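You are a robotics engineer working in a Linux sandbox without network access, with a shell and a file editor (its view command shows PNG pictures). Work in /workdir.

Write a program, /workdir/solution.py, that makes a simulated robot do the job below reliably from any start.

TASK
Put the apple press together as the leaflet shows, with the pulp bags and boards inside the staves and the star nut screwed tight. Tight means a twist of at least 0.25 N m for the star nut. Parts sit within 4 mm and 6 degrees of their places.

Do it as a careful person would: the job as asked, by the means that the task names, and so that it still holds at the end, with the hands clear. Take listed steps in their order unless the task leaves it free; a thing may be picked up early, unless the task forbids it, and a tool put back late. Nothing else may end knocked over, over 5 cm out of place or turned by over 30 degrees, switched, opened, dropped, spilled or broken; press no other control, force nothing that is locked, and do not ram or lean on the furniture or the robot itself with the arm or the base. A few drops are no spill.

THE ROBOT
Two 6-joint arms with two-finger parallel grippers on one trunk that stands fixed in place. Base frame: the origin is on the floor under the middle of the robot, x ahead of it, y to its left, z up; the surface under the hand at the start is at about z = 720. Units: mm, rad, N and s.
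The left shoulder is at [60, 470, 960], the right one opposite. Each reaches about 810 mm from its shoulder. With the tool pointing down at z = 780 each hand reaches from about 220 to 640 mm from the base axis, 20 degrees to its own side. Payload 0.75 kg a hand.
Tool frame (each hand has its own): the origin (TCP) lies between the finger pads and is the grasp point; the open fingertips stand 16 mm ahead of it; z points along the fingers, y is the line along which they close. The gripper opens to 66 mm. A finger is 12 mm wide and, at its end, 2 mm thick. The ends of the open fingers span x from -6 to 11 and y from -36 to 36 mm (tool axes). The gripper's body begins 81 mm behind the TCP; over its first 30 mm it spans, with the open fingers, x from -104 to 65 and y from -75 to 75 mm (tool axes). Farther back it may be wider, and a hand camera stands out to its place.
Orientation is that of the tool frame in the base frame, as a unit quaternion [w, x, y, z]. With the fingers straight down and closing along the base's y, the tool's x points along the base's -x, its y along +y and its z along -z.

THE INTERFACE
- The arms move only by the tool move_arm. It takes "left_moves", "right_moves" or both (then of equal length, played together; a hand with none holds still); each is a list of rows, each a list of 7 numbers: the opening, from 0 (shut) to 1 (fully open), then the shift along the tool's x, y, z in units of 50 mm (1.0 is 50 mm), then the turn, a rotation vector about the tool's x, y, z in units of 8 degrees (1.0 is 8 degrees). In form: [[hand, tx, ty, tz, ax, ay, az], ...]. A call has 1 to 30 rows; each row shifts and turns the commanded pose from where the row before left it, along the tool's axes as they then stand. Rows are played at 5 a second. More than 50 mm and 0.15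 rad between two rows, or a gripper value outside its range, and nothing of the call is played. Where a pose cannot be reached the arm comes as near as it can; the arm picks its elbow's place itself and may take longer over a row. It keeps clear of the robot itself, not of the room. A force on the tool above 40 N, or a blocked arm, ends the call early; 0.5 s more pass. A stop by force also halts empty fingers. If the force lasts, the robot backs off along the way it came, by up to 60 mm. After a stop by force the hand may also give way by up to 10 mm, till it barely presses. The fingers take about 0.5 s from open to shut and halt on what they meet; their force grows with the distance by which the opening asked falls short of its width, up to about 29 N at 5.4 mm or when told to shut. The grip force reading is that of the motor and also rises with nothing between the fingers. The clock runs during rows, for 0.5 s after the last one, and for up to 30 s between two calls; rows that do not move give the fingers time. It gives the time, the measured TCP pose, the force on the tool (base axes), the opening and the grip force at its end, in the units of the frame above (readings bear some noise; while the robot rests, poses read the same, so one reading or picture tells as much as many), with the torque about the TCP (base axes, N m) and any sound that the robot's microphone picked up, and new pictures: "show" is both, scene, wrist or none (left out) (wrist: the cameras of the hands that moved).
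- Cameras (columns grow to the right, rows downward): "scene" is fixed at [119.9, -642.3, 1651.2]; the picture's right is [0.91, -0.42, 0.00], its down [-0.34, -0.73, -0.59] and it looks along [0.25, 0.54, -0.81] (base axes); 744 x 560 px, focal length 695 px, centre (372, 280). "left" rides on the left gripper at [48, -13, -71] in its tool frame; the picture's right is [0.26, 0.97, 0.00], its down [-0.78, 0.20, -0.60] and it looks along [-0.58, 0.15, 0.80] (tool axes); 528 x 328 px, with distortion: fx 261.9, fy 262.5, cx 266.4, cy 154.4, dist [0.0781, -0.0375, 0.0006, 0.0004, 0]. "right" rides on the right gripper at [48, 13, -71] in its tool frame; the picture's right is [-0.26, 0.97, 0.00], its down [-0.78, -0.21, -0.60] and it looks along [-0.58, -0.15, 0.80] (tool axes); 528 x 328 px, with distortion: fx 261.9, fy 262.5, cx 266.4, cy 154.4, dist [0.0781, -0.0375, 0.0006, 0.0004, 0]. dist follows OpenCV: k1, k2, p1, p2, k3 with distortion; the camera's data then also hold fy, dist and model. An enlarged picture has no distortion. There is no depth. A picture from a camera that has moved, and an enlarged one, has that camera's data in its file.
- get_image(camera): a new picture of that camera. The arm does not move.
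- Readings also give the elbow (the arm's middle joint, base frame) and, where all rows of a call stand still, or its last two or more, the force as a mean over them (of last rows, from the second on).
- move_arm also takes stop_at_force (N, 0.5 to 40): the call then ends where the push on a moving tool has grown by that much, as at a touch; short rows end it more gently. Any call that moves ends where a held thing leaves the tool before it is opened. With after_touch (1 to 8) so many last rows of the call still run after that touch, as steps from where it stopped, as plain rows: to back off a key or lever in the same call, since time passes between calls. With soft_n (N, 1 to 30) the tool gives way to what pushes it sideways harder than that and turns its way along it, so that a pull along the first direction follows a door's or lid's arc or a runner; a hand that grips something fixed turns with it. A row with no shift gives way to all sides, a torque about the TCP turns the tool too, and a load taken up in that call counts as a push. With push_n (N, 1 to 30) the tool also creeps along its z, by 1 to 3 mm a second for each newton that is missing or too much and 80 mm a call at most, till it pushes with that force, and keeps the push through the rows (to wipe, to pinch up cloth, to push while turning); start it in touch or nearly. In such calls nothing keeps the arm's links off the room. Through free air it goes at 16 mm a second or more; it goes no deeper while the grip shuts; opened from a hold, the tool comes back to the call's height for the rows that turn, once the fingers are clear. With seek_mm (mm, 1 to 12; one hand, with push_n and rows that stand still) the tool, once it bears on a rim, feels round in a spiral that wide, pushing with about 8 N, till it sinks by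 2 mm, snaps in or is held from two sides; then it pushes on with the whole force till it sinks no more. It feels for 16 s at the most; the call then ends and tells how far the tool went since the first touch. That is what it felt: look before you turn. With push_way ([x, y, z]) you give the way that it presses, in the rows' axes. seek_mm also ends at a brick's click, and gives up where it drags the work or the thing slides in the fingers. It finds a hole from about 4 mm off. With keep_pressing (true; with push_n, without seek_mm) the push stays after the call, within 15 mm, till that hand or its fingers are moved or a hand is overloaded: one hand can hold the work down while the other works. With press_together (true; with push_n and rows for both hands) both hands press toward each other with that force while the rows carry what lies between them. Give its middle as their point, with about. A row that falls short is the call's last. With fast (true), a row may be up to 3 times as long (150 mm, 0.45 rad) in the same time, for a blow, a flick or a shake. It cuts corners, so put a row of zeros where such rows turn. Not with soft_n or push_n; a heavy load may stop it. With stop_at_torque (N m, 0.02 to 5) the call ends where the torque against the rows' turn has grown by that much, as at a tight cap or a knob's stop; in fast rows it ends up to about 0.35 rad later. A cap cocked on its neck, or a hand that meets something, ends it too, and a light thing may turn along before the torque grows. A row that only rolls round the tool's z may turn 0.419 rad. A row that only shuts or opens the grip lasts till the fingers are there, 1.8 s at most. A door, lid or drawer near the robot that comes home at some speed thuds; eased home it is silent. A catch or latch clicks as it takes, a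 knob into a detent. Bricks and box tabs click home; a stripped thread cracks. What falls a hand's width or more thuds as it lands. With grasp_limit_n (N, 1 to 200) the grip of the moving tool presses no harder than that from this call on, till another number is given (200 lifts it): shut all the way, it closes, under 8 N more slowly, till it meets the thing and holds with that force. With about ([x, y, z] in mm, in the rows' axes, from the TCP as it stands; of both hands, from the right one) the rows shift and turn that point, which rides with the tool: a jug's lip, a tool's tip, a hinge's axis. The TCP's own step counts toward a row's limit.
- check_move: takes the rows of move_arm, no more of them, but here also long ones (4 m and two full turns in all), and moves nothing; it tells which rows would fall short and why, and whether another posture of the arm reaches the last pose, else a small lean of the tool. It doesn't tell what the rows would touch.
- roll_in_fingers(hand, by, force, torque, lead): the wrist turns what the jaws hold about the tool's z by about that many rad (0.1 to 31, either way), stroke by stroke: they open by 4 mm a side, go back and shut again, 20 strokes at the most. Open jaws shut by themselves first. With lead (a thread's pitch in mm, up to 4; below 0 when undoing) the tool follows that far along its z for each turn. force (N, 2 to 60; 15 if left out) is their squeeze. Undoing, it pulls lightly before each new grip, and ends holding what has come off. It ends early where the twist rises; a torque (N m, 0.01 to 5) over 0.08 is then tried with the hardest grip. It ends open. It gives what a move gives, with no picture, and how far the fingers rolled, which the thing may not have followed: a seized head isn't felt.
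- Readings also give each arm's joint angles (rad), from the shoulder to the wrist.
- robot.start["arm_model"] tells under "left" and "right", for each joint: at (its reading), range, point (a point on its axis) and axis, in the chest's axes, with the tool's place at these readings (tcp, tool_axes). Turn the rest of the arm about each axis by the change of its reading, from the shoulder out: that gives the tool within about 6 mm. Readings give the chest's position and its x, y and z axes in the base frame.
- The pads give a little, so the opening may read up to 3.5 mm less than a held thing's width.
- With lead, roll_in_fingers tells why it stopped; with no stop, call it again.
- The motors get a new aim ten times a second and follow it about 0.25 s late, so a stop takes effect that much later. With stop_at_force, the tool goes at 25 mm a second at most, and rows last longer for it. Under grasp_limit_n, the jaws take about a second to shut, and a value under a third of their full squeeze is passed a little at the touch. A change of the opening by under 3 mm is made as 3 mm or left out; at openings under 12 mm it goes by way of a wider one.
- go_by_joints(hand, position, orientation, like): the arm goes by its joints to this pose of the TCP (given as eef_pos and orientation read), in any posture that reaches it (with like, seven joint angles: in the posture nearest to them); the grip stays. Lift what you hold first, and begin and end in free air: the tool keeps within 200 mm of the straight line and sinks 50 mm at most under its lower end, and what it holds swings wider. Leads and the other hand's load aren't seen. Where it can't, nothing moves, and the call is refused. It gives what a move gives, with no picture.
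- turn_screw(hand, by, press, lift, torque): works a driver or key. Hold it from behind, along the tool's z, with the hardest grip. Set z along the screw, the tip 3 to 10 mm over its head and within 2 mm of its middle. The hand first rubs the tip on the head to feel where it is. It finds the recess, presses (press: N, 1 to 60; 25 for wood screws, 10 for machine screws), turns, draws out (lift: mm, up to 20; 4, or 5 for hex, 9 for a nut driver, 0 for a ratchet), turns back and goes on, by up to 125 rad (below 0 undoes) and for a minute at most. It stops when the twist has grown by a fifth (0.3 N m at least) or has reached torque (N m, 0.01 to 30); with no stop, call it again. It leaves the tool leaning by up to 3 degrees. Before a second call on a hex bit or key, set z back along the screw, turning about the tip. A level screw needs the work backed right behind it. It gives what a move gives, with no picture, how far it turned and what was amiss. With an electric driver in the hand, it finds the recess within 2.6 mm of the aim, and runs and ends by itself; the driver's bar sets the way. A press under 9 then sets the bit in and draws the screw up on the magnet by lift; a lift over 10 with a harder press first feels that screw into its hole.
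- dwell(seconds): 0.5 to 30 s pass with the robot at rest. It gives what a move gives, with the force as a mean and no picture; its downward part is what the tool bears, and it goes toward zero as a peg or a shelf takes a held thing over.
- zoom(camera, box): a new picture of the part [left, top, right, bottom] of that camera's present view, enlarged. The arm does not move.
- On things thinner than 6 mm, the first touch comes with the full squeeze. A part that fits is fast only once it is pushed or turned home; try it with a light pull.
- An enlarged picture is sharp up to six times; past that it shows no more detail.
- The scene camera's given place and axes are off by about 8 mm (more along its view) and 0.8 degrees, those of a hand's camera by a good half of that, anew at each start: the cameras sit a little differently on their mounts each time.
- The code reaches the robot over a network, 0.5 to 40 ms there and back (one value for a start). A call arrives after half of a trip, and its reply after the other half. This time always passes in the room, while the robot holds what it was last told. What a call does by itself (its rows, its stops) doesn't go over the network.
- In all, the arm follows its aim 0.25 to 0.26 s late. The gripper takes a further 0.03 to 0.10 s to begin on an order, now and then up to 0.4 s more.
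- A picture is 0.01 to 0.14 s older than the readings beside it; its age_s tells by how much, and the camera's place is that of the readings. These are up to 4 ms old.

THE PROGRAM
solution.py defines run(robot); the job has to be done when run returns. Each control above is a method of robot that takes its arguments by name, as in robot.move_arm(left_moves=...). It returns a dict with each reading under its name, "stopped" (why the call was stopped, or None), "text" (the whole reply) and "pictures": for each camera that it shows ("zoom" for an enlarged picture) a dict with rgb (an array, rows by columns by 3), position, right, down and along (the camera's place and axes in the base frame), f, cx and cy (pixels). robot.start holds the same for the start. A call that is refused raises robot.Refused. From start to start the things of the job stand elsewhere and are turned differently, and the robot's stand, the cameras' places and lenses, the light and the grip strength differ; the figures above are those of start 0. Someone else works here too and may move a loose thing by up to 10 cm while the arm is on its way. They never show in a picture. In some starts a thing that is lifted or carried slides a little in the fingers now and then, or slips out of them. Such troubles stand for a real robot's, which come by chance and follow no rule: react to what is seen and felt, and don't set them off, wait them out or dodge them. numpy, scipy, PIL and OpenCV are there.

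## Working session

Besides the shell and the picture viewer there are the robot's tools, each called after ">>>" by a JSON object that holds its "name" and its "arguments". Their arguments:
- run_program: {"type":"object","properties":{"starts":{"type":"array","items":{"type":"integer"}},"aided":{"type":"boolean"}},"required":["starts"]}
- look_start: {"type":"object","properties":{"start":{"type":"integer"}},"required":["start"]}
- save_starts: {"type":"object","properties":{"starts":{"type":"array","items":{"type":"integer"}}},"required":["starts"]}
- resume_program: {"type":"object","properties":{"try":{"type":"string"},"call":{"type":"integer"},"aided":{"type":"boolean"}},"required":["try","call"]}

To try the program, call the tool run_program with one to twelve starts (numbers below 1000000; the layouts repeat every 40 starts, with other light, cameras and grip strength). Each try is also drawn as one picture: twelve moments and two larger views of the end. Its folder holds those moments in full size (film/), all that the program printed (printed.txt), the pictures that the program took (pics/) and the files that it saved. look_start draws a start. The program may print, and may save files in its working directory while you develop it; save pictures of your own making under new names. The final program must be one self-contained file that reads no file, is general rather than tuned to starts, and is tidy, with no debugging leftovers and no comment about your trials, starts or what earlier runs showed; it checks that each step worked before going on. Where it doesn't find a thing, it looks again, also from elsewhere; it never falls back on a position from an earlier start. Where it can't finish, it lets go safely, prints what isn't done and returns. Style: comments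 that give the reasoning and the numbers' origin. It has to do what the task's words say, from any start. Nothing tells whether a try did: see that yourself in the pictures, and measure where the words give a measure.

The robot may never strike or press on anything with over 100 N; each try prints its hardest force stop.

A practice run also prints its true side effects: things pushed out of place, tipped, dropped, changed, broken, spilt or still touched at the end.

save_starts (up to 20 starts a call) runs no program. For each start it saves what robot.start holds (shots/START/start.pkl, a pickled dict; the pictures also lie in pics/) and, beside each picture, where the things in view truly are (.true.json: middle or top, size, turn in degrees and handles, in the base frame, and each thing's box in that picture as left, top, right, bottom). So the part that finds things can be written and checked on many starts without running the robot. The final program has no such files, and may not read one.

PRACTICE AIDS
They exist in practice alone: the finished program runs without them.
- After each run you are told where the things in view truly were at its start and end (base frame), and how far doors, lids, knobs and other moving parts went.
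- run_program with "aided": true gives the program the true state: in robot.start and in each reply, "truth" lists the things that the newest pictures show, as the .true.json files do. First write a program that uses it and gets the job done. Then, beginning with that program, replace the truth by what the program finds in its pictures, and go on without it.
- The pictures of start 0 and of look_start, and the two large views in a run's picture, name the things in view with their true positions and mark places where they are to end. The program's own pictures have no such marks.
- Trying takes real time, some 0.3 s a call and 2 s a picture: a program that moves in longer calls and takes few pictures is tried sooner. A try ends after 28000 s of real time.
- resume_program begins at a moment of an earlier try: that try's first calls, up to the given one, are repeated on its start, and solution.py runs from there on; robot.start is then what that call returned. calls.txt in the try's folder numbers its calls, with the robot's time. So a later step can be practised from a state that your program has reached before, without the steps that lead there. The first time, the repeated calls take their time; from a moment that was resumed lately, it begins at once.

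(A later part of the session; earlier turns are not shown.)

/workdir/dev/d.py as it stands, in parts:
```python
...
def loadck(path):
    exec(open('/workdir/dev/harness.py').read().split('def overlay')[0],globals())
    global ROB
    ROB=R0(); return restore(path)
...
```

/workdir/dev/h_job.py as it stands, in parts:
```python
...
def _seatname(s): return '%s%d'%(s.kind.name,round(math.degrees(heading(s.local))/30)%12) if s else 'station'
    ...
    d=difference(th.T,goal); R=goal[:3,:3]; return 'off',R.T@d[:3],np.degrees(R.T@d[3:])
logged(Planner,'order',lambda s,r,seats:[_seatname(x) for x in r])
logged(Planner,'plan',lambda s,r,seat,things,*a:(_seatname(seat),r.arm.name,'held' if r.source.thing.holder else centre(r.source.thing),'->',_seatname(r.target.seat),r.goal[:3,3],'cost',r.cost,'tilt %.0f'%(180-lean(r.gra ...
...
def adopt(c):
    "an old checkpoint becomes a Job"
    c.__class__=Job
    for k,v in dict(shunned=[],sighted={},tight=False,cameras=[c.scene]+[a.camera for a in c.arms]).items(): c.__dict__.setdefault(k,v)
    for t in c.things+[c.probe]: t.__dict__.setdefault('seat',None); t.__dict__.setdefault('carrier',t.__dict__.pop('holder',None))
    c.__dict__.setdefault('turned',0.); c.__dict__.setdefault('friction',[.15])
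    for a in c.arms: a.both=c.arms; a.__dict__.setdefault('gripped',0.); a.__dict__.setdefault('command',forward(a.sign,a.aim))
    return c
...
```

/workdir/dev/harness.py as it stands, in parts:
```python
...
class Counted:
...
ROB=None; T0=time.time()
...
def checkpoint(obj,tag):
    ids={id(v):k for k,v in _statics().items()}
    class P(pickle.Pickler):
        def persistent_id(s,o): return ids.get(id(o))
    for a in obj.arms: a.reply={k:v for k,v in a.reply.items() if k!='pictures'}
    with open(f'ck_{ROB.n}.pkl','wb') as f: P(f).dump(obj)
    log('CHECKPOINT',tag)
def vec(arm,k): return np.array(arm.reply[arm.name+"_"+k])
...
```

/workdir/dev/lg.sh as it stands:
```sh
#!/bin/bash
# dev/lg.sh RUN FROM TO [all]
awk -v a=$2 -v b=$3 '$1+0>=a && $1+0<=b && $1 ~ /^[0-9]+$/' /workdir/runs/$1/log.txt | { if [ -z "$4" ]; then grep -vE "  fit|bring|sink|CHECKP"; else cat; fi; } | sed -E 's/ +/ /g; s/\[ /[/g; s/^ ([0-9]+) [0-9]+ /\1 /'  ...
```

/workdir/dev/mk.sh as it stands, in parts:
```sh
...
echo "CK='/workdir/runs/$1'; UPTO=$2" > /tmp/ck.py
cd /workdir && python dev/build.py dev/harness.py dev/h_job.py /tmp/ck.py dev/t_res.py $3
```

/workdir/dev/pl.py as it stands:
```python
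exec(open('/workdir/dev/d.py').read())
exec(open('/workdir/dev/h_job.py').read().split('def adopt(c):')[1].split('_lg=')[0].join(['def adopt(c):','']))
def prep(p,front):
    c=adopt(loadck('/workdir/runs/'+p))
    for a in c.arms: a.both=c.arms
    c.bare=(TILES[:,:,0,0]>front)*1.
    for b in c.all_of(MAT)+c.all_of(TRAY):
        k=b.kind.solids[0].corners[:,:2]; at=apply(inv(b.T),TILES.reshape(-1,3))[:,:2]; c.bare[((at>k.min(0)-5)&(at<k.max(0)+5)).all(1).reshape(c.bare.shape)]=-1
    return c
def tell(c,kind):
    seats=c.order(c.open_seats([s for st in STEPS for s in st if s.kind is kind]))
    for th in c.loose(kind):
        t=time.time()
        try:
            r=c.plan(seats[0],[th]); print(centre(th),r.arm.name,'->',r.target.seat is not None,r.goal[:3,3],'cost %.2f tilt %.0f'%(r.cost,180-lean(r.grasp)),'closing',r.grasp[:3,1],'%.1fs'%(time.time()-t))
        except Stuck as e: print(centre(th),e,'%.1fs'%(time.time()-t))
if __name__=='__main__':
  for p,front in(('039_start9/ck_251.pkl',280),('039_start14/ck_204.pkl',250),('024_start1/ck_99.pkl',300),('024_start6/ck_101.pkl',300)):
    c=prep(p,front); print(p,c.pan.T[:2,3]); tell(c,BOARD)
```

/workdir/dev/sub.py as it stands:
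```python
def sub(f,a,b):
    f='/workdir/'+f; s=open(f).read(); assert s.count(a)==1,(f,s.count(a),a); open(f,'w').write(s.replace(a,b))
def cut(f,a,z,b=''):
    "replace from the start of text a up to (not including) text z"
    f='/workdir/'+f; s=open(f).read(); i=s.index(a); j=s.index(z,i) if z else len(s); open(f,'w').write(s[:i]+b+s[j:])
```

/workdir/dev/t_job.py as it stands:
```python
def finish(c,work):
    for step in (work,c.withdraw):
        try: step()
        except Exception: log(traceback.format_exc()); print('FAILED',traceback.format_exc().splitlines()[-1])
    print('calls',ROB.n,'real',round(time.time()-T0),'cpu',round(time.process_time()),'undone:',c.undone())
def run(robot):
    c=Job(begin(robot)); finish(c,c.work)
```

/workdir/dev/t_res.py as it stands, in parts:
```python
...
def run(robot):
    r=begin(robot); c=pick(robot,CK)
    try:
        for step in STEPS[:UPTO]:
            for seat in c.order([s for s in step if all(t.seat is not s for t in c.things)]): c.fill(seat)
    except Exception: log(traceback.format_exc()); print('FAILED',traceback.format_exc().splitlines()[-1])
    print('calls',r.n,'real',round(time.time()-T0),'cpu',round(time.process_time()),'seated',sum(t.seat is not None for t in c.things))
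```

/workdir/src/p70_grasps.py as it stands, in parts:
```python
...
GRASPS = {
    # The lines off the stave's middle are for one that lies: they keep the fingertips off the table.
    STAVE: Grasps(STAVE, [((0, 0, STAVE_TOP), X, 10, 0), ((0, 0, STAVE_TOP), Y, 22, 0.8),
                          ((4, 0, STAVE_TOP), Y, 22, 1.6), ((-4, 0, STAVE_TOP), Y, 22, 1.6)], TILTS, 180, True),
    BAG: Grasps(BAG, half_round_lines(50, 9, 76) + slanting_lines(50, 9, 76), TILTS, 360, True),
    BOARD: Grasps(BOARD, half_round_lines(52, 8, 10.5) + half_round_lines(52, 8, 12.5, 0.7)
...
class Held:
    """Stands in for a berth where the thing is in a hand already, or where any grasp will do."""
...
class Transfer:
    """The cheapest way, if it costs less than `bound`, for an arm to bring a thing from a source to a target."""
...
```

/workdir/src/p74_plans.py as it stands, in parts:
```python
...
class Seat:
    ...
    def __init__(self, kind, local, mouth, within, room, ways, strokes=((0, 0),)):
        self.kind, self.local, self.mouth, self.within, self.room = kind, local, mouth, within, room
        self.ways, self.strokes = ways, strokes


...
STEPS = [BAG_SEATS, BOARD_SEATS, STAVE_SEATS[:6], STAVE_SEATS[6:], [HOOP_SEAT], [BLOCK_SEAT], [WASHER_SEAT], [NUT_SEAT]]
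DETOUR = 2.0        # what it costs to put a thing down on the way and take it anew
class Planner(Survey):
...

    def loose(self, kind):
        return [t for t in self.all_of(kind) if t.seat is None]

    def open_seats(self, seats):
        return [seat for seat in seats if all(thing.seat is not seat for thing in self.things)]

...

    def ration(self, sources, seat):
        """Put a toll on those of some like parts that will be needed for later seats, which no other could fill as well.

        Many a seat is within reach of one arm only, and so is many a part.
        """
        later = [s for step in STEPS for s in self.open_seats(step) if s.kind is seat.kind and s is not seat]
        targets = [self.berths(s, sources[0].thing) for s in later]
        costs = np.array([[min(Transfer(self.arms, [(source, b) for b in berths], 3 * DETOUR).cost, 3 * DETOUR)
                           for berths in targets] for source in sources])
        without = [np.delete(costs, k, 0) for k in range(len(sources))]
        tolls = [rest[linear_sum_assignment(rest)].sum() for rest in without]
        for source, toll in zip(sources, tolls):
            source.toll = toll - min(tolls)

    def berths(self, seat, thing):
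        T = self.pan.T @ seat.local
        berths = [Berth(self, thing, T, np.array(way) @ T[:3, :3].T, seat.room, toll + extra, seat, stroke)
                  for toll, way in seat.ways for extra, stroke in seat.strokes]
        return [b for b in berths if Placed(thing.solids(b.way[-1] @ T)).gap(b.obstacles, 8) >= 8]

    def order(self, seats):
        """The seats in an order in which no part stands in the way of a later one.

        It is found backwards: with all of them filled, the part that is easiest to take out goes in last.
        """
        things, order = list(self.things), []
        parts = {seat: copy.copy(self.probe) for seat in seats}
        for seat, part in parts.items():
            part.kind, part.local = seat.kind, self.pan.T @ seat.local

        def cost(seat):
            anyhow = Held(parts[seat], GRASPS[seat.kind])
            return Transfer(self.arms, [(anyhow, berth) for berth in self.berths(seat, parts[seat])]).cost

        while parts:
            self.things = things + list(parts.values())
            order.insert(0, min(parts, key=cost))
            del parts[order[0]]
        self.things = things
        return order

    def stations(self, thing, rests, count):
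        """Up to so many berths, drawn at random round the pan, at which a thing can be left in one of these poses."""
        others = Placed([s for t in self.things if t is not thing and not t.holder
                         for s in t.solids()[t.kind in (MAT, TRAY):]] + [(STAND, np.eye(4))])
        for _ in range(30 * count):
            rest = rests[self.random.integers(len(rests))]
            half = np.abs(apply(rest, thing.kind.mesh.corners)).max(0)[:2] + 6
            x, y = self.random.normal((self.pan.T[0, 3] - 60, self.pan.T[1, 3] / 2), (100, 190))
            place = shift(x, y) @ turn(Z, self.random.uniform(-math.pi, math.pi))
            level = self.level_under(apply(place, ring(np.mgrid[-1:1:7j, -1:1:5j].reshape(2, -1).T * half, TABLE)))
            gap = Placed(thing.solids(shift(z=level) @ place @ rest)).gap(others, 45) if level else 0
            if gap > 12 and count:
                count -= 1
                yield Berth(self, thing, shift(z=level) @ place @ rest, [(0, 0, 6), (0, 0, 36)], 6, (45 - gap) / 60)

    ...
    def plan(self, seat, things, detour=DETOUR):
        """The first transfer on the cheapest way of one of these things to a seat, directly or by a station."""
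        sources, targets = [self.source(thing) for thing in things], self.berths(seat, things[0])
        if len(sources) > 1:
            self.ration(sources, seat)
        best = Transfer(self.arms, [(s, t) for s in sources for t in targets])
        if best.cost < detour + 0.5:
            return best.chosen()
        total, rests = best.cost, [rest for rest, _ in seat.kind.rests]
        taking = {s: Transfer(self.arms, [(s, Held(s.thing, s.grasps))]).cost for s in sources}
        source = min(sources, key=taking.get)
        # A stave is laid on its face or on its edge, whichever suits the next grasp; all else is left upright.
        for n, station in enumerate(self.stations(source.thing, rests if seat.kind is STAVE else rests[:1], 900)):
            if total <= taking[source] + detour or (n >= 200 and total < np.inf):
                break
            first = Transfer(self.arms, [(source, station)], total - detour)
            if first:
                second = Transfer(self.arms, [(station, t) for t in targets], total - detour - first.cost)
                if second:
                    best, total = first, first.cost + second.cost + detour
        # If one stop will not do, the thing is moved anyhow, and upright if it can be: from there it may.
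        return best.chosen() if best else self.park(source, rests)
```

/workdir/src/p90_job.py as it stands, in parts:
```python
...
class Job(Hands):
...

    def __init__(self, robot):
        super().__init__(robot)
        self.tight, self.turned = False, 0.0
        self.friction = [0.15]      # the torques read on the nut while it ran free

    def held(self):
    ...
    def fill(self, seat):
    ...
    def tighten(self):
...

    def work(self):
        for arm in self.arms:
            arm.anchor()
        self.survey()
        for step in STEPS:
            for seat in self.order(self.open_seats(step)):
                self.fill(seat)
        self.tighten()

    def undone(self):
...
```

```bash
cd /workdir; cat > /tmp/e.py <<'E'
exec(open('/workdir/dev/sub.py').read())
f='src/p74_plans.py'
cut(f,"    def ration(self","    def berths(self",'''    def ration(self, sources):
        """Put a toll on those of some like parts that later seats will need.

        Many a seat is within reach of one arm only, and so is many a part.
        """
        costs = np.array([[min(Transfer(self.arms, [(source, b) for b in berths], 3 * DETOUR).cost, 3 * DETOUR)
                           for berths in self.later.values()] for source in sources])
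        without = [np.delete(costs, k, 0) for k in range(len(sources))]
        tolls = [rest[linear_sum_assignment(rest)].sum() for rest in without]
        for source, toll in zip(sources, tolls):
            source.toll = toll - min(tolls)

''')
sub(f,"self.ration(sources, seat)","self.ration(sources)")
cut(f,"    def order(self, seats):","    def stations(self",'''    def order(self, kind):
        """The open seats for a kind, with their berths, in an order in which no part is in the way of a later one.

        It is found backwards: with all of them filled, the part that is easiest to take out goes in last.
        """
        steps = [self.open_seats(step) for step in STEPS if step[0].kind is kind]
        things, order = list(self.things), {}
        parts = {seat: copy.copy(self.probe) for step in steps for seat in step}
        for seat, part in parts.items():
            part.kind, part.local = kind, self.pan.T @ seat.local

        def cost(seat):
            return Transfer(self.arms, [(Held(parts[seat], GRASPS[kind]), berth) for berth in berths[seat]]).cost

        for step in steps[::-1]:
            for _ in step:
                self.things = things + list(parts.values())
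                berths = {seat: self.berths(seat, parts[seat]) for seat in step if seat in parts}
                last = min(berths, key=cost)
                order = {last: berths[last], **order}
                del parts[last]
        self.things = things
        return order

''')
sub(f,'''    def loose(self, kind):''','''    def __init__(self, robot):
        super().__init__(robot)
        self.later = {}         # the seats for the present kind of part that are still to come, and their berths

    def loose(self, kind):''')
f='src/p90_job.py'
sub(f,"""        for step in STEPS:
            for seat in self.order(self.open_seats(step)):
                self.fill(seat)
        self.tighten()
""","""        for kind in dict.fromkeys(step[0].kind for step in STEPS):
            self.put_in(kind)
        self.tighten()
""")
sub(f,"""    def work(self):
""","""    def put_in(self, kind):
        self.later = self.order(kind)
        for seat in list(self.later):
            del self.later[seat]
            self.fill(seat)

    def work(self):
""")
f='dev/t_res.py'
sub(f,"""        for step in STEPS[:UPTO]:
            for seat in c.order([s for s in step if all(t.seat is not s for t in c.things)]): c.fill(seat)
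""","""        for kind in dict.fromkeys(step[0].kind for step in STEPS[:UPTO]): c.put_in(kind)
""")
sub('dev/h_job.py',"dict(shunned=[],","dict(later={},")
sub('dev/h_job.py',"lambda s,r,seats:[_seatname(x) for x in r]","lambda s,r,kind:[_seatname(x) for x in r]")
sub('dev/harness.py',"    with open(f'ck_{ROB.n}.pkl','wb') as f: P(f).dump(obj)\n","    later,obj.later=getattr(obj,'later',{}),{}\n    with open(f'ck_{ROB.n}.pkl','wb') as f: P(f).dump(obj)\n    obj.later=later\n")
sub('dev/pl.py',"seats=c.order(c.open_seats([s for st in STEPS for s in st if s.kind is kind]))","seats=list(c.order(kind))")
E
python /tmp/e.py; python dev/build.py dev/harness.py dev/h_job.py dev/t_job.py; for n in 4 0; do (timeout 560 python dev/m.py $n 2>&1 | tail -3 > /tmp/o$n.txt) & done; wait; cat /tmp/o4.txt /tmp/o0.txt;  grep -h 'order stave\|plan stave' /tmp/mock4/log.txt /tmp/mock0/log.txt | sed -E 's/ +/ /g' | cut -c1-125 | head -40
```

```text
2704 lines
FAILED Stuck: the nut would not come tight
calls 1091 real 161 cpu 162 undone: screw the nut tight
FAILED Stuck: a nut was lost
calls 994 real 155 cpu 153 undone: put in 1 x nut, screw the nut tight
 234 250 order stave4 stave5 stave3 stave2 stave1 stave0 stave7 stave8 stave9 stave10 stave11 stave6
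 234 250 plan stave4 left [379.94 206.5 789.38] -> stave4 [489.9 -92.24 749.91] cost 0.95 tilt 40 w 10.00 way [16.75 14.28 55
 263 285 plan stave5 left [318.01 209.39 789.45] -> stave5 [463.67 -73.93 749.81] cost 0.85 tilt 40 w 10.00 way [ 7.35 20.76 
 298 323 plan stave3 right [373.79 74.64 789.41] -> stave3 [ 503.32 -120.48 749.85] cost 2.49 tilt 16 w 10.00 way [21.64 4.05
 329 364 plan stave2 right [309.8 33.58 789.49] -> stave2 [ 500.84 -152.06 749.85] cost 2.49 tilt 0 w 10.00 way [20.74 -7.35 
 356 400 plan stave1 right [313.91 121.49 789.47] -> stave1 [ 483.07 -177.79 749.79] cost 2.49 tilt 24 w 10.00 way [ 14.27 -1
 387 435 plan stave0 right [375.84 118.59 789.4 ] -> stave0 [ 454.44 -191.49 749.78] cost 2.14 tilt 32 w 10.00 way [ 3.98 -21
 419 470 plan stave7 left [320.06 253.34 789.44] -> stave7 [403.84 -85.28 749.7 ] cost 1.10 tilt 24 w 22.00 way [-14.27 16.76
 455 499 plan stave8 left [382. 250.45 789.37] -> stave8 [ 385.98 -111.35 749.75] cost 2.36 tilt 48 w 22.00 way [-20.72 7.39 
 489 529 plan stave9 right [315.96 165.44 789.46] -> stave9 [ 383.52 -142.71 749.76] cost 1.01 tilt 32 w 10.00 way [-21.62 -3
 524 575 plan stave10 right [377.89 162.55 789.39] -> stave10 [ 397.03 -171.13 749.73] cost 1.02 tilt 48 w 10.00 way [-16.72 
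 552 613 plan stave11 right [371.74 30.69 789.42] -> stave11 [ 423.15 -188.94 749.7 ] cost 0.22 tilt 8 w 10.00 way [ -7.34 -2
 587 651 plan stave6 right [311.86 77.53 789.48] -> stave6 [432.25 -71.51 749.66] cost 0.08 tilt 16 w 10.00 way [-3.99 21.65 
 238 261 order stave3 stave4 stave5 stave2 stave1 stave0 stave7 stave8 stave6 stave9 stave10 stave11
 238 261 plan stave3 left [330.22 254.34 789.48] -> stave3 [513.44 -36.76 749.87] cost 1.26 tilt 48 w 10.00 way [ 8.92 22.03 
 270 297 plan stave4 left [395.57 168.79 789.44] -> stave4 [505.2 -6.26 749.89] cost 0.66 tilt 32 w 10.00 way [19. 11.07 55.0
 301 326 plan stave5 left [331.91 210.37 789.48] -> stave5 [482.49 16.34 749.86] cost 0.40 tilt 16 w 10.00 way [10.9 19.11 55
 329 355 plan stave2 right [397.26 124.83 789.43] -> stave2 [505.07 -66.56 749.89] cost 1.29 tilt 40 w 10.00 way [ 19.11 -10.
 356 388 plan stave1 right [335.31 122.43 789.46] -> stave1 [482.7 -89.23 749.85] cost 1.66 tilt 24 w 10.00 way [ 11.07 -18.9
 387 416 plan stave0 right [333.61 166.4 789.47] -> stave0 [452.17 -97.48 749.82] cost 0.49 tilt 40 w 10.00 way [ 0.08 -21.98
 419 450 plan stave7 left [328.52 298.3 789.49] -> stave7 [421.31 16.04 749.78] cost 0.55 tilt 16 w 10.00 way [-11.07 19.03 5
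 452 483 plan stave8 left [326.82 342.27 789.5 ] -> stave8 [399.04 -6.41 749.79] cost 0.33 tilt 16 w 10.00 way [-19.09 10.95 
 484 510 plan stave6 left [393.87 212.76 789.45] -> stave6 [451.88 24.34 749.79] cost 0.09 tilt 16 w 10.00 way [-0.06 22.02 5
 515 537 plan stave9 left [392.17 256.73 789.45] -> stave9 [391.07 -36.76 749.81] cost 0.31 tilt 16 w 10.00 way [-21.99 -0.04
 547 561 plan stave10 left [390.47 300.69 789.46] -> stave10 [399.3 -67.22 749.83] cost 0.52 tilt 24 w 10.00 way [-19.01 -11.
 578 588 plan stave11 left [388.78 344.66 789.46] -> stave11 [421.76 -89.45 749.85] cost 1.56 tilt 32 w 10.00 way [-10.93 -19
```

>>> {"name": "run_program", "arguments": {"starts": [0,2,3,4,5,9,12,14,17,18], "aided": true}}

```text
start 0: the program ran to its end; ended at 324 s after 243 calls; force stops 0; side effects: none; picture: runs/043_start0/film.png
truly, at the start (base frame, mm): apple press pan middle [442.0, -40.0, 810.0], turned -90.0 degrees; oak stave middle [329.0, 339.0, 789.0], turned -88.0 degrees; oak stave middle [330.0, 295.0, 789.0], turned -88.0 degrees; oak stave middle [332.0, 251.0, 789.0], turned -88.0 degrees; oak stave middle [334.0, 207.0, 789.0], turned -88.0 degrees; oak stave middle [335.0, 163.0, 789.0], turned -88.0 degrees; oak stave middle [337.0, 119.0, 789.0], turned -88.0 degrees; oak stave middle [391.0, 341.0, 789.0], turned -88.0 degrees; oak stave middle [392.0, 297.0, 789.0], turned -88.0 degrees; oak stave middle [394.0, 253.0, 789.0], turned -88.0 degrees; oak stave middle [396.0, 209.0, 789.0], turned -88.0 degrees; oak stave middle [397.0, 165.0, 789.0], turned -88.0 degrees; oak stave middle [399.0, 121.0, 789.0], turned -88.0 degrees; basket hoop middle [513.0, 311.0, 751.0], turned 115.0 degrees; pulp bag middle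 [328.0, -243.0, 771.0], turned -90.0 degrees; half-round pressing board middle [521.0, -243.0, 737.0], turned -90.0 degrees
truly, at the end (base frame, mm): apple press pan middle [442.0, -40.0, 810.0], turned -90.0 degrees; oak stave middle [329.0, 339.0, 789.0], turned -88.0 degrees; oak stave middle [330.0, 295.0, 789.0], turned -88.0 degrees; oak stave middle [332.0, 251.0, 789.0], turned -88.0 degrees; oak stave middle [334.0, 207.0, 789.0], turned -88.0 degrees; oak stave middle [335.0, 163.0, 789.0], turned -88.0 degrees; oak stave middle [337.0, 119.0, 789.0], turned -88.0 degrees; oak stave middle [391.0, 341.0, 789.0], turned -88.0 degrees; oak stave middle [392.0, 297.0, 789.0], turned -88.0 degrees; oak stave middle [394.0, 253.0, 789.0], turned -88.0 degrees; oak stave middle [396.0, 209.0, 789.0], turned -88.0 degrees; oak stave middle [397.0, 165.0, 789.0], turned -88.0 degrees; oak stave middle [399.0, 121.0, 789.0], turned -88.0 degrees; basket hoop middle [513.0, 311.0, 751.0], turned 115.0 degrees; pulp bag middle [423.0, -42.0, 792.0], turned 90.0 degrees; half-round pressing board middle [483.0, -40.0, 843.0], turned -90.0 degrees
FAILED <run_path>.Stuck: no way was found to move a board
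calls 243 real 534 cpu 63 undone: put in 1 x board, put in 12 x stave, put in 1 x hoop, put in 1 x block, put in 1 x washer, put in 1 x nut, screw the nut tight

start 2: the program ran to its end; ended at 1295 s after 1108 calls; force stops 0; side effects: none; picture: runs/043_start2/film.png
truly, at the start (base frame, mm): apple press pan middle [430.0, 71.0, 810.0], turned -85.0 degrees; oak stave middle [272.0, 440.0, 789.0], turned -90.0 degrees; oak stave middle [272.0, 396.0, 789.0], turned -90.0 degrees; oak stave middle [272.0, 352.0, 789.0], turned -90.0 degrees; oak stave middle [272.0, 308.0, 789.0], turned -90.0 degrees; oak stave middle [272.0, 264.0, 789.0], turned -90.0 degrees; oak stave middle [272.0, 220.0, 789.0], turned -90.0 degrees; oak stave middle [334.0, 440.0, 789.0], turned -90.0 degrees; oak stave middle [334.0, 396.0, 789.0], turned -90.0 degrees; oak stave middle [334.0, 352.0, 789.0], turned -90.0 degrees; oak stave middle [334.0, 308.0, 789.0], turned -90.0 degrees; oak stave middle [334.0, 264.0, 789.0], turned -90.0 degrees; oak stave middle [334.0, 220.0, 789.0], turned -90.0 degrees; basket hoop middle [460.0, 404.0, 751.0], turned -70.0 degrees; pulp bag middle [278.0, -143.0, 771.0], turned -90.0 degrees; half-round pressing board middle [480.0, -191.0, 737.0], turned 12.0 degrees
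truly, at the end (base frame, mm): apple press pan middle [430.0, 71.0, 810.0], turned -85.0 degrees; oak stave middle [447.0, 11.0, 810.0], turned -175.0 degrees; oak stave middle [501.0, 77.0, 810.0], turned 96.0 degrees; oak stave middle [416.0, 16.0, 810.0], turned 157.0 degrees; oak stave middle [466.0, 127.0, 810.0], turned -25.0 degrees; oak stave middle [490.0, 107.0, 810.0], turned 125.0 degrees; oak stave middle [476.0, 22.0, 810.0], turned -145.0 degrees; oak stave middle [435.0, 132.0, 810.0], turned -175.0 degrees; oak stave middle [386.0, 97.0, 810.0], turned 66.0 degrees; oak stave middle [380.0, 66.0, 810.0], turned -85.0 degrees; oak stave middle [406.0, 121.0, 810.0], turned 36.0 degrees; oak stave middle [391.0, 37.0, 810.0], turned -55.0 degrees; oak stave middle [496.0, 46.0, 810.0], turned -114.0 degrees; basket hoop middle [442.0, 71.0, 874.0], turned -85.0 degrees; pulp bag middle [469.0, 73.0, 792.0], turned -85.0 degrees; half-round pressing board middle [470.0, 75.0, 843.0], turned -85.0 degrees
calls 1108 real 2260 cpu 118 undone:

start 3: the program ran to its end; ended at 981 s after 782 calls; force stops 0; side effects: none; picture: runs/043_start3/film.png
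truly, at the start (base frame, mm): apple press pan middle [463.0, 28.0, 810.0], turned -94.0 degrees; oak stave middle [323.0, 394.0, 789.0], turned -87.0 degrees; oak stave middle [326.0, 350.0, 789.0], turned -87.0 degrees; oak stave middle [328.0, 306.0, 789.0], turned -87.0 degrees; oak stave middle [330.0, 262.0, 789.0], turned -87.0 degrees; oak stave middle [333.0, 218.0, 789.0], turned -87.0 degrees; oak stave middle [335.0, 174.0, 789.0], turned -87.0 degrees; oak stave middle [385.0, 397.0, 789.0], turned -87.0 degrees; oak stave middle [387.0, 353.0, 789.0], turned -87.0 degrees; oak stave middle [390.0, 309.0, 789.0], turned -87.0 degrees; oak stave middle [392.0, 265.0, 789.0], turned -87.0 degrees; oak stave middle [394.0, 221.0, 789.0], turned -87.0 degrees; oak stave middle [397.0, 177.0, 789.0], turned -87.0 degrees; basket hoop middle [526.0, 306.0, 751.0], turned -163.0 degrees; pulp bag middle [326.0, -146.0, 771.0], turned 52.0 degrees; half-round pressing board middle [443.0, -269.0, 737.0], turned -162.0 degrees
truly, at the end (base frame, mm): apple press pan middle [463.0, 28.0, 810.0], turned -94.0 degrees; oak stave middle [470.0, -33.0, 810.0], turned -4.0 degrees; oak stave middle [509.0, 78.0, 810.0], turned -34.0 degrees; oak stave middle [535.0, 23.0, 810.0], turned -94.0 degrees; oak stave middle [529.0, 54.0, 810.0], turned -64.0 degrees; oak stave middle [501.0, -28.0, 810.0], turned -154.0 degrees; oak stave middle [525.0, -7.0, 810.0], turned -125.0 degrees; oak stave middle [448.0, 82.0, 810.0], turned -154.0 degrees; oak stave middle [479.0, 88.0, 810.0], turned -4.0 degrees; oak stave middle [390.0, 308.0, 789.0], turned -87.0 degrees; oak stave middle [414.0, 31.0, 810.0], turned -94.0 degrees; oak stave middle [420.0, 1.0,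 810.0], turned -64.0 degrees; oak stave middle [441.0, -24.0, 810.0], turned -34.0 degrees; basket hoop middle [526.0, 306.0, 751.0], turned -163.0 degrees; pulp bag middle [446.0, 31.0, 792.0], turned 87.0 degrees; half-round pressing board middle [445.0, 28.0, 843.0], turned 85.0 degrees
FAILED <run_path>.Stuck: no way was found to move a stave
calls 782 real 1351 cpu 126 undone: put in 1 x stave, put in 1 x hoop, put in 1 x block, put in 1 x washer, put in 1 x nut, screw the nut tight

start 4: the program ran to its end; ended at 1354 s after 1118 calls; force stops 0; side effects: none; picture: runs/043_start4/film.png
truly, at the start (base frame, mm): apple press pan middle [432.0, -140.0, 810.0], turned -80.0 degrees; oak stave middle [323.0, 248.0, 789.0], turned -93.0 degrees; oak stave middle [321.0, 204.0, 789.0], turned -93.0 degrees; oak stave middle [319.0, 160.0, 789.0], turned -93.0 degrees; oak stave middle [316.0, 116.0, 789.0], turned -93.0 degrees; oak stave middle [314.0, 72.0, 789.0], turned -93.0 degrees; oak stave middle [311.0, 28.0, 789.0], turned -93.0 degrees; oak stave middle [385.0, 245.0, 789.0], turned -93.0 degrees; oak stave middle [383.0, 201.0, 789.0], turned -93.0 degrees; oak stave middle [380.0, 157.0, 789.0], turned -93.0 degrees; oak stave middle [378.0, 113.0, 789.0], turned -93.0 degrees; oak stave middle [376.0, 69.0, 789.0], turned -93.0 degrees; oak stave middle [373.0, 25.0, 789.0], turned -93.0 degrees; basket hoop middle [498.0, 156.0, 751.0], turned 98.0 degrees; pulp bag middle [328.0, -345.0, 771.0], turned -90.0 degrees; half-round pressing board middle [500.0, -326.0, 737.0], turned -69.0 degrees
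truly, at the end (base frame, mm): apple press pan middle [432.0, -140.0, 810.0], turned -80.0 degrees; oak stave middle [432.0, -78.0, 810.0], turned 9.0 degrees; oak stave middle [490.0, -99.0, 810.0], turned -51.0 degrees; oak stave middle [396.0, -177.0, 810.0], turned -50.0 degrees; oak stave middle [482.0, -184.0, 810.0], turned -140.0 degrees; oak stave middle [500.0, -159.0, 810.0], turned -110.0 degrees; oak stave middle [403.0, -92.0, 810.0], turned -141.0 degrees; oak stave middle [386.0, -117.0, 810.0], turned -109.0 degrees; oak stave middle [464.0, -81.0, 810.0], turned -19.0 degrees; oak stave middle [503.0, -127.0, 810.0], turned -79.0 degrees; oak stave middle [454.0, -198.0, 810.0], turned -170.0 degrees; oak stave middle [383.0, -149.0, 810.0], turned -81.0 degrees; oak stave middle [423.0, -196.0, 810.0], turned -20.0 degrees; basket hoop middle [444.0, -138.0, 874.0], turned 100.0 degrees; pulp bag middle [414.0, -145.0, 792.0], turned 99.0 degrees; half-round pressing board middle [414.0, -143.0, 843.0], turned 100.0 degrees
calls 1118 real 2279 cpu 116 undone:

start 5: the program ran to its end; ended at 243 s after 157 calls; force stops 0; side effects: none; picture: runs/043_start5/film.png
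truly, at the start (base frame, mm): apple press pan middle [316.0, -97.0, 810.0], turned -88.0 degrees; oak stave middle [227.0, 286.0, 789.0], turned -92.0 degrees; oak stave middle [225.0, 242.0, 789.0], turned -92.0 degrees; oak stave middle [224.0, 198.0, 789.0], turned -92.0 degrees; oak stave middle [222.0, 154.0, 789.0], turned -92.0 degrees; oak stave middle [220.0, 110.0, 789.0], turned -92.0 degrees; oak stave middle [218.0, 67.0, 789.0], turned -92.0 degrees; oak stave middle [289.0, 284.0, 789.0], turned -92.0 degrees; oak stave middle [287.0, 240.0, 789.0], turned -92.0 degrees; oak stave middle [286.0, 196.0, 789.0], turned -92.0 degrees; oak stave middle [284.0, 152.0, 789.0], turned -92.0 degrees; oak stave middle [282.0, 108.0, 789.0], turned -92.0 degrees; oak stave middle [280.0, 64.0, 789.0], turned -92.0 degrees; basket hoop middle [452.0, 237.0, 751.0], turned -172.0 degrees; pulp bag middle [229.0, -237.0, 771.0], turned -173.0 degrees; half-round pressing board middle [421.0, -293.0, 737.0], turned -90.0 degrees
truly, at the end (base frame, mm): apple press pan middle [316.0, -97.0, 810.0], turned -88.0 degrees; oak stave middle [224.0, 198.0, 789.0], turned -92.0 degrees; oak stave middle [222.0, 154.0, 789.0], turned -92.0 degrees; oak stave middle [220.0, 110.0, 789.0], turned -92.0 degrees; oak stave middle [218.0, 67.0, 789.0], turned -92.0 degrees; oak stave middle [289.0, 284.0, 789.0], turned -92.0 degrees; oak stave middle [287.0, 240.0, 789.0], turned -92.0 degrees; oak stave middle [286.0, 196.0, 789.0], turned -92.0 degrees; oak stave middle [284.0, 152.0, 789.0], turned -92.0 degrees; oak stave middle [282.0, 108.0, 789.0], turned -92.0 degrees; oak stave middle [280.0, 64.0, 789.0], turned -92.0 degrees; basket hoop middle [452.0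, 237.0, 751.0], turned -172.0 degrees; pulp bag middle [229.0, -237.0, 771.0], turned -173.0 degrees; half-round pressing board middle [421.0, -293.0, 737.0], turned -90.0 degrees; pulp bag middle [266.0, -494.0, 771.0], turned 90.0 degrees; half-round pressing board middle [421.0, -427.0, 737.0], turned -90.0 degrees
FAILED <run_path>.Stuck: not found: washer
calls 157 real 377 cpu 47 undone: put in 2 x bag, put in 2 x board, put in 12 x stave, put in 1 x hoop, put in 1 x block, put in 1 x washer, put in 1 x nut, screw the nut tight

start 9: the program ran to its end; ended at 1407 s after 1206 calls; force stops 0; side effects: none; picture: runs/043_start9/film.png
truly, at the start (base frame, mm): apple press pan middle [447.0, 114.0, 810.0], turned -83.0 degrees; oak stave middle [313.0, 486.0, 789.0], turned -89.0 degrees; oak stave middle [314.0, 442.0, 789.0], turned -89.0 degrees; oak stave middle [315.0, 398.0, 789.0], turned -89.0 degrees; oak stave middle [315.0, 354.0, 789.0], turned -89.0 degrees; oak stave middle [316.0, 310.0, 789.0], turned -89.0 degrees; oak stave middle [317.0, 266.0, 789.0], turned -89.0 degrees; oak stave middle [375.0, 487.0, 789.0], turned -89.0 degrees; oak stave middle [376.0, 443.0, 789.0], turned -89.0 degrees; oak stave middle [377.0, 399.0, 789.0], turned -89.0 degrees; oak stave middle [377.0, 355.0, 789.0], turned -89.0 degrees; oak stave middle [378.0, 311.0, 789.0], turned -89.0 degrees; oak stave middle [379.0, 267.0, 789.0], turned -89.0 degrees; basket hoop middle [495.0, 467.0, 751.0], turned 165.0 degrees; pulp bag middle [328.0, -93.0, 771.0], turned -90.0 degrees; half-round pressing board middle [530.0, -144.0, 737.0], turned -75.0 degrees
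truly, at the end (base frame, mm): apple press pan middle [446.0, 114.0, 810.0], turned -83.0 degrees; oak stave middle [480.0, 171.0, 810.0], turned -22.0 degrees; oak stave middle [505.0, 152.0, 810.0], turned -52.0 degrees; oak stave middle [464.0, 54.0, 810.0], turned 7.0 degrees; oak stave middle [517.0, 123.0, 810.0], turned -82.0 degrees; oak stave middle [494.0, 67.0, 810.0], turned 37.0 degrees; oak stave middle [513.0, 91.0, 810.0], turned -113.0 degrees; oak stave middle [449.0, 176.0, 810.0], turned -173.0 degrees; oak stave middle [420.0, 163.0, 810.0], turned -142.0 degrees; oak stave middle [401.0, 138.0, 810.0], turned -113.0 degrees; oak stave middle [408.0, 78.0, 810.0], turned -53.0 degrees; oak stave middle [397.0, 108.0, 810.0], turned -83.0 degrees; oak stave middle [433.0, 59.0, 810.0], turned -22.0 degrees; basket hoop middle [459.0, 114.0, 874.0], turned 98.0 degrees; half-round pressing board middle [485.0, 120.0, 843.0], turned -84.0 degrees; pulp bag middle [429.0, 111.0, 792.0], turned 97.0 degrees
calls 1206 real 2349 cpu 135 undone:

start 12: the program ran to its end; ended at 1725 s after 1441 calls; force stops 0; side effects: none; picture: runs/043_start12/film.png
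truly, at the start (base frame, mm): apple press pan middle [479.0, -162.0, 810.0], turned -88.0 degrees; oak stave middle [361.0, 245.0, 789.0], turned -88.0 degrees; oak stave middle [363.0, 201.0, 789.0], turned -88.0 degrees; oak stave middle [365.0, 157.0, 789.0], turned -88.0 degrees; oak stave middle [367.0, 113.0, 789.0], turned -88.0 degrees; oak stave middle [369.0, 69.0, 789.0], turned -88.0 degrees; oak stave middle [371.0, 25.0, 789.0], turned -88.0 degrees; oak stave middle [423.0, 248.0, 789.0], turned -88.0 degrees; oak stave middle [425.0, 204.0, 789.0], turned -88.0 degrees; oak stave middle [427.0, 160.0, 789.0], turned -88.0 degrees; oak stave middle [429.0, 116.0, 789.0], turned -88.0 degrees; oak stave middle [431.0, 72.0, 789.0], turned -88.0 degrees; oak stave middle [433.0, 28.0, 789.0], turned -88.0 degrees; basket hoop middle [552.0, 85.0, 751.0], turned 84.0 degrees; pulp bag middle [363.0, -345.0, 771.0], turned -145.0 degrees; half-round pressing board middle [578.0, -350.0, 737.0], turned -91.0 degrees
truly, at the end (base frame, mm): apple press pan middle [479.0, -162.0, 810.0], turned -88.0 degrees; oak stave middle [487.0, -100.0, 810.0], turned -179.0 degrees; oak stave middle [436.0, -132.0, 810.0], turned -117.0 degrees; oak stave middle [491.0, -222.0, 810.0], turned -178.0 degrees; oak stave middle [550.0, -160.0, 810.0], turned -89.0 degrees; oak stave middle [438.0, -194.0, 810.0], turned -57.0 degrees; oak stave middle [521.0, -214.0, 810.0], turned -149.0 degrees; oak stave middle [519.0, -108.0, 810.0], turned -29.0 degrees; oak stave middle [457.0, -110.0, 810.0], turned -148.0 degrees; oak stave middle [428.0, -163.0, 810.0], turned -88.0 degrees; oak stave middle [543.0, -190.0, 810.0], turned -119.0 degrees; oak stave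 middle [460.0, -215.0, 810.0], turned 152.0 degrees; oak stave middle [541.0, -130.0, 810.0], turned -58.0 degrees; basket hoop middle [561.0, 191.0, 751.0], turned 93.0 degrees; pulp bag middle [461.0, -164.0, 792.0], turned 91.0 degrees; half-round pressing board middle [460.0, -162.0, 843.0], turned 91.0 degrees
FAILED <run_path>.Stuck: a hoop would not go into its place
calls 1441 real 2322 cpu 252 undone: put in 1 x hoop, put in 1 x block, put in 1 x washer, put in 1 x nut, screw the nut tight

start 14: the program ran to its end; ended at 597 s after 480 calls; force stops 0; side effects: none; picture: runs/043_start14/film.png
truly, at the start (base frame, mm): apple press pan middle [462.0, 2.0, 810.0], turned 81.0 degrees; oak stave middle [331.0, 399.0, 789.0], turned -93.0 degrees; oak stave middle [329.0, 355.0, 789.0], turned -93.0 degrees; oak stave middle [327.0, 311.0, 789.0], turned -93.0 degrees; oak stave middle [325.0, 267.0, 789.0], turned -93.0 degrees; oak stave middle [323.0, 223.0, 789.0], turned -93.0 degrees; oak stave middle [320.0, 179.0, 789.0], turned -93.0 degrees; oak stave middle [393.0, 396.0, 789.0], turned -93.0 degrees; oak stave middle [391.0, 352.0, 789.0], turned -93.0 degrees; oak stave middle [389.0, 308.0, 789.0], turned -93.0 degrees; oak stave middle [387.0, 264.0, 789.0], turned -93.0 degrees; oak stave middle [384.0, 220.0, 789.0], turned -93.0 degrees; oak stave middle [382.0, 176.0, 789.0], turned -93.0 degrees; basket hoop middle [502.0, 216.0, 751.0], turned -78.0 degrees; pulp bag middle [317.0, -210.0, 771.0], turned -33.0 degrees; half-round pressing board middle [527.0, -198.0, 737.0], turned -35.0 degrees
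truly, at the end (base frame, mm): apple press pan middle [462.0, 2.0, 810.0], turned 81.0 degrees; oak stave middle [331.0, 399.0, 789.0], turned -93.0 degrees; oak stave middle [329.0, 355.0, 789.0], turned -93.0 degrees; oak stave middle [327.0, 311.0, 789.0], turned -93.0 degrees; oak stave middle [279.0, -202.0, 731.0], turned 5.0 degrees; oak stave middle [323.0, 223.0, 789.0], turned -93.0 degrees; oak stave middle [320.0, 179.0, 789.0], turned -93.0 degrees; oak stave middle [391.0, 14.0, 810.0], turned -98.0 degrees; oak stave middle [413.0, -43.0, 810.0], turned 141.0 degrees; oak stave middle [404.0, 43.0, 810.0], turned 50.0 degrees; oak stave middle [395.0, -18.0, 810.0], turned 111.0 degrees; oak stave middle [430.0, 61.0, 810.0], turned -159.0 degrees; oak stave middle [461.0, 64.0, 810.0], turned 171.0 degrees; basket hoop middle [502.0, 216.0, 751.0], turned -78.0 degrees; pulp bag middle [423.0, 8.0, 792.0], turned 81.0 degrees; half-round pressing board middle [422.0, 9.0, 843.0], turned 81.0 degrees
FAILED <run_path>.Stuck: the left arm finds no free way
calls 480 real 926 cpu 83 undone: put in 6 x stave, put in 1 x hoop, put in 1 x block, put in 1 x washer, put in 1 x nut, screw the nut tight

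start 17: the program ran to its end; ended at 1395 s after 1302 calls; force stops 0; side effects: none; picture: runs/043_start17/film.png
truly, at the start (base frame, mm): apple press pan middle [376.0, 80.0, 810.0], turned -94.0 degrees; oak stave middle [288.0, 452.0, 789.0], turned -92.0 degrees; oak stave middle [287.0, 409.0, 789.0], turned -92.0 degrees; oak stave middle [285.0, 365.0, 789.0], turned -92.0 degrees; oak stave middle [284.0, 321.0, 789.0], turned -92.0 degrees; oak stave middle [282.0, 277.0, 789.0], turned -92.0 degrees; oak stave middle [280.0, 233.0, 789.0], turned -92.0 degrees; oak stave middle [350.0, 450.0, 789.0], turned -92.0 degrees; oak stave middle [349.0, 406.0, 789.0], turned -92.0 degrees; oak stave middle [347.0, 362.0, 789.0], turned -92.0 degrees; oak stave middle [345.0, 318.0, 789.0], turned -92.0 degrees; oak stave middle [344.0, 274.0, 789.0], turned -92.0 degrees; oak stave middle [342.0, 230.0, 789.0], turned -92.0 degrees; basket hoop middle [496.0, 393.0, 751.0], turned 109.0 degrees; pulp bag middle [256.0, -89.0, 771.0], turned 6.0 degrees; half-round pressing board middle [460.0, -103.0, 737.0], turned 73.0 degrees
truly, at the end (base frame, mm): apple press pan middle [376.0, 80.0, 810.0], turned -94.0 degrees; oak stave middle [383.0, 18.0, 810.0], turned 176.0 degrees; oak stave middle [391.0, 140.0, 810.0], turned 175.0 degrees; oak stave middle [441.0, 106.0, 810.0], turned -64.0 degrees; oak stave middle [448.0, 75.0, 810.0], turned 86.0 degrees; oak stave middle [414.0, 25.0, 810.0], turned -154.0 degrees; oak stave middle [438.0, 45.0, 810.0], turned 57.0 degrees; oak stave middle [333.0, 52.0, 810.0], turned -64.0 degrees; oak stave middle [354.0, 28.0, 810.0], turned -33.0 degrees; oak stave middle [326.0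, 83.0, 810.0], turned 87.0 degrees; oak stave middle [336.0, 113.0, 810.0], turned 56.0 degrees; oak stave middle [360.0, 134.0, 810.0], turned -155.0 degrees; oak stave middle [421.0, 130.0, 810.0], turned -33.0 degrees; basket hoop middle [389.0, 80.0, 874.0], turned 87.0 degrees; pulp bag middle [415.0, 76.0, 792.0], turned -94.0 degrees; half-round pressing board middle [356.0, 80.0, 843.0], turned 86.0 degrees
calls 1302 real 2665 cpu 99 undone:

start 18: the program ran to its end; ended at 1158 s after 845 calls; force stops 0; side effects: none; picture: runs/043_start18/film.png
truly, at the start (base frame, mm): apple press pan middle [535.0, -36.0, 810.0], turned -85.0 degrees; oak stave middle [436.0, 348.0, 789.0], turned -87.0 degrees; oak stave middle [439.0, 304.0, 789.0], turned -87.0 degrees; oak stave middle [441.0, 260.0, 789.0], turned -87.0 degrees; oak stave middle [444.0, 216.0, 789.0], turned -87.0 degrees; oak stave middle [446.0, 172.0, 789.0], turned -87.0 degrees; oak stave middle [449.0, 128.0, 789.0], turned -87.0 degrees; oak stave middle [498.0, 351.0, 789.0], turned -87.0 degrees; oak stave middle [500.0, 307.0, 789.0], turned -87.0 degrees; oak stave middle [503.0, 263.0, 789.0], turned -87.0 degrees; oak stave middle [506.0, 219.0, 789.0], turned -87.0 degrees; oak stave middle [508.0, 176.0, 789.0], turned -87.0 degrees; oak stave middle [511.0, 132.0, 789.0], turned -87.0 degrees; basket hoop middle [617.0, 304.0, 751.0], turned -65.0 degrees; pulp bag middle [423.0, -216.0, 771.0], turned 50.0 degrees; half-round pressing board middle [617.0, -239.0, 737.0], turned -87.0 degrees
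truly, at the end (base frame, mm): apple press pan middle [535.0, -36.0, 810.0], turned -85.0 degrees; oak stave middle [436.0, 348.0, 789.0], turned -87.0 degrees; oak stave middle [441.0, 260.0, 789.0], turned -87.0 degrees; oak stave middle [444.0, 216.0, 789.0], turned -87.0 degrees; oak stave middle [446.0, 172.0, 789.0], turned -87.0 degrees; oak stave middle [449.0, 128.0, 789.0], turned -87.0 degrees; oak stave middle [500.0, 307.0, 789.0], turned -87.0 degrees; oak stave middle [503.0, 263.0, 789.0], turned -87.0 degrees; oak stave middle [506.0, 219.0, 789.0], turned -87.0 degrees; oak stave middle [508.0, 176.0, 789.0], turned -87.0 degrees; oak stave middle [511.0, 132.0, 789.0], turned -87.0 degrees; basket hoop middle [617.0, 304.0, 751.0], turned -65.0 degrees; pulp bag middle [588.0, -516.0, 762.0], turned 118.0 degrees; half-round pressing board middle [617.0, -239.0, 737.0], turned -87.0 degrees; pulp bag middle [388.0, -383.0, 771.0], turned -37.0 degrees; half-round pressing board middle [627.0, -380.0, 737.0], turned -56.0 degrees
FAILED <run_path>.Stuck: a bag would not go into its place
calls 845 real 1719 cpu 380 undone: put in 2 x bag, put in 2 x board, put in 12 x stave, put in 1 x hoop, put in 1 x block, put in 1 x washer, put in 1 x nut, screw the nut tight
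```

```bash
cd /workdir; for s in 0 2 3 4 5 9 12 14 17 18; do echo "== $s"; grep -E "^ *[0-9]+ +[0-9]+ (bag|board|block|nut|washer|hoop) \[" runs/043_start$s/log.txt | sed -E 's/ +/ /g; s/\[ /[/' | awk '{printf "%s(%.0f,%.0f z%s l%s) ", $3, substr($4,2), $5, $(NF-4), $(NF-2)}'; echo; done; echo; dev/lg.sh 043_start0 190 250 | cut -c1-170
```

```text
== 0
hoop(509,311 z729.04 l0.10) bag(325,-242 z728.93 l0.17) bag(297,-377 z728.95 l0.09) block(410,-195 z728.90 l0.13) nut(441,-434 z728.78 l0.14) washer(292,-150 z719.98 l0.15) board(599,-389 z724.80 l6.56) board(519,-243 z724.01 l1.87) 
== 2
hoop(459,405 z728.94 l0.12) bag(237,-320 z723.40 l12.08) bag(279,-142 z729.05 l0.15) block(372,-102 z728.87 l0.07) nut(372,-245 z728.73 l0.21) washer(442,-83 z728.87 l0.05) board(539,-289 z723.19 l9.87) board(480,-190 z728.84 l0.03) 
== 3
hoop(530,305 z729.20 l0.12) bag(305,-375 z727.87 l0.42) bag(330,-145 z730.06 l0.38) nut(412,-376 z720.23 l0.06) washer(323,-262 z720.25 l0.22) board(448,-272 z728.39 l0.94) block(431,-178 z728.90 l0.23) board(620,-250 z719.95 l0.12) 
== 4
hoop(495,156 z729.26 l0.04) bag(326,-345 z729.04 l0.16) bag(327,-478 z729.03 l0.06) block(400,-340 z728.98 l0.14) nut(431,-573 z731.24 l53.48) washer(425,-411 z728.99 l0.05) board(616,-444 z720.11 l0.23) board(496,-325 z728.85 l0.19) 
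== 5

== 9
hoop(497,470 z729.05 l0.04) bag(346,-227 z729.09 l0.12) bag(332,-92 z728.90 l0.14) block(419,-54 z728.89 l0.15) nut(302,-338 z719.81 l0.06) washer(459,-133 z728.94 l0.00) board(628,-248 z719.96 l0.14) board(535,-142 z728.91 l0.07) 
== 12
hoop(553,86 z728.93 l0.14) bag(347,-534 z729.01 l0.19) bag(363,-344 z728.94 l0.17) block(483,-328 z728.89 l0.12) nut(473,-578 z719.87 l0.08) washer(481,-414 z729.00 l0.15) board(618,-527 z725.25 l8.44) board(577,-349 z728.87 l0.11) 
== 14
hoop(503,217 z720.67 l0.27) bag(312,-411 z729.48 l8.79) bag(322,-210 z729.22 l0.07) block(433,-174 z728.99 l0.15) nut(439,-430 z719.80 l0.08) washer(433,-261 z729.06 l0.29) board(533,-197 z727.73 l4.19) board(551,-297 z724.95 l3.42) 
== 17
hoop(489,402 z728.87 l0.06) bag(419,-419 z719.97 l0.10) bag(258,-84 z729.12 l0.13) block(367,-93 z728.90 l0.20) nut(286,-241 z728.74 l0.04) washer(392,-189 z728.99 l0.07) board(509,-217 z728.95 l0.07) board(464,-95 z728.99 l0.11) 
== 18
hoop(619,304 z729.16 l0.11) bag(390,-382 z726.99 l11.35) bag(425,-214 z729.13 l0.13) block(524,-195 z729.05 l0.08) nut(422,-518 z719.83 l0.06) washer(494,-317 z729.03 l0.11) board(619,-238 z727.30 l3.76) board(629,-378 z729.00 l0.01) 

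194 take True width 40.30 of 40.79
205 arrive True off [0.7 0.64 6.96] [0.44 0.02 -0. ] grasp off 1.8 mm 3.0 deg
210 deliver True off [-0.06 0.81 -0.35] [0.53 -0.06 -0.02]
214 FILLED board0 misfit 0.4 mm 0.1 deg truth-belief (array([0.22, -0.35, -0.3 ]), 0.0, 0)
214 plan board6 right [598.72 -388.6 731.31] -> board6 [449.52 -38.16 834.72] cost 1.33 tilt 24 w 42.35 way [-24.98 -0.07 27.02]
223 take True width 41.30 of 42.35
233 arrive True off [0.5 -0.68 6.5 ] [-0.41 -0.14 -0.28] grasp off 1.5 mm 1.6 deg
238 deliver True off [1.01 -1.39 0.21] [-0.39 -0.31 -0.32]
241 Traceback (most recent call last):
```

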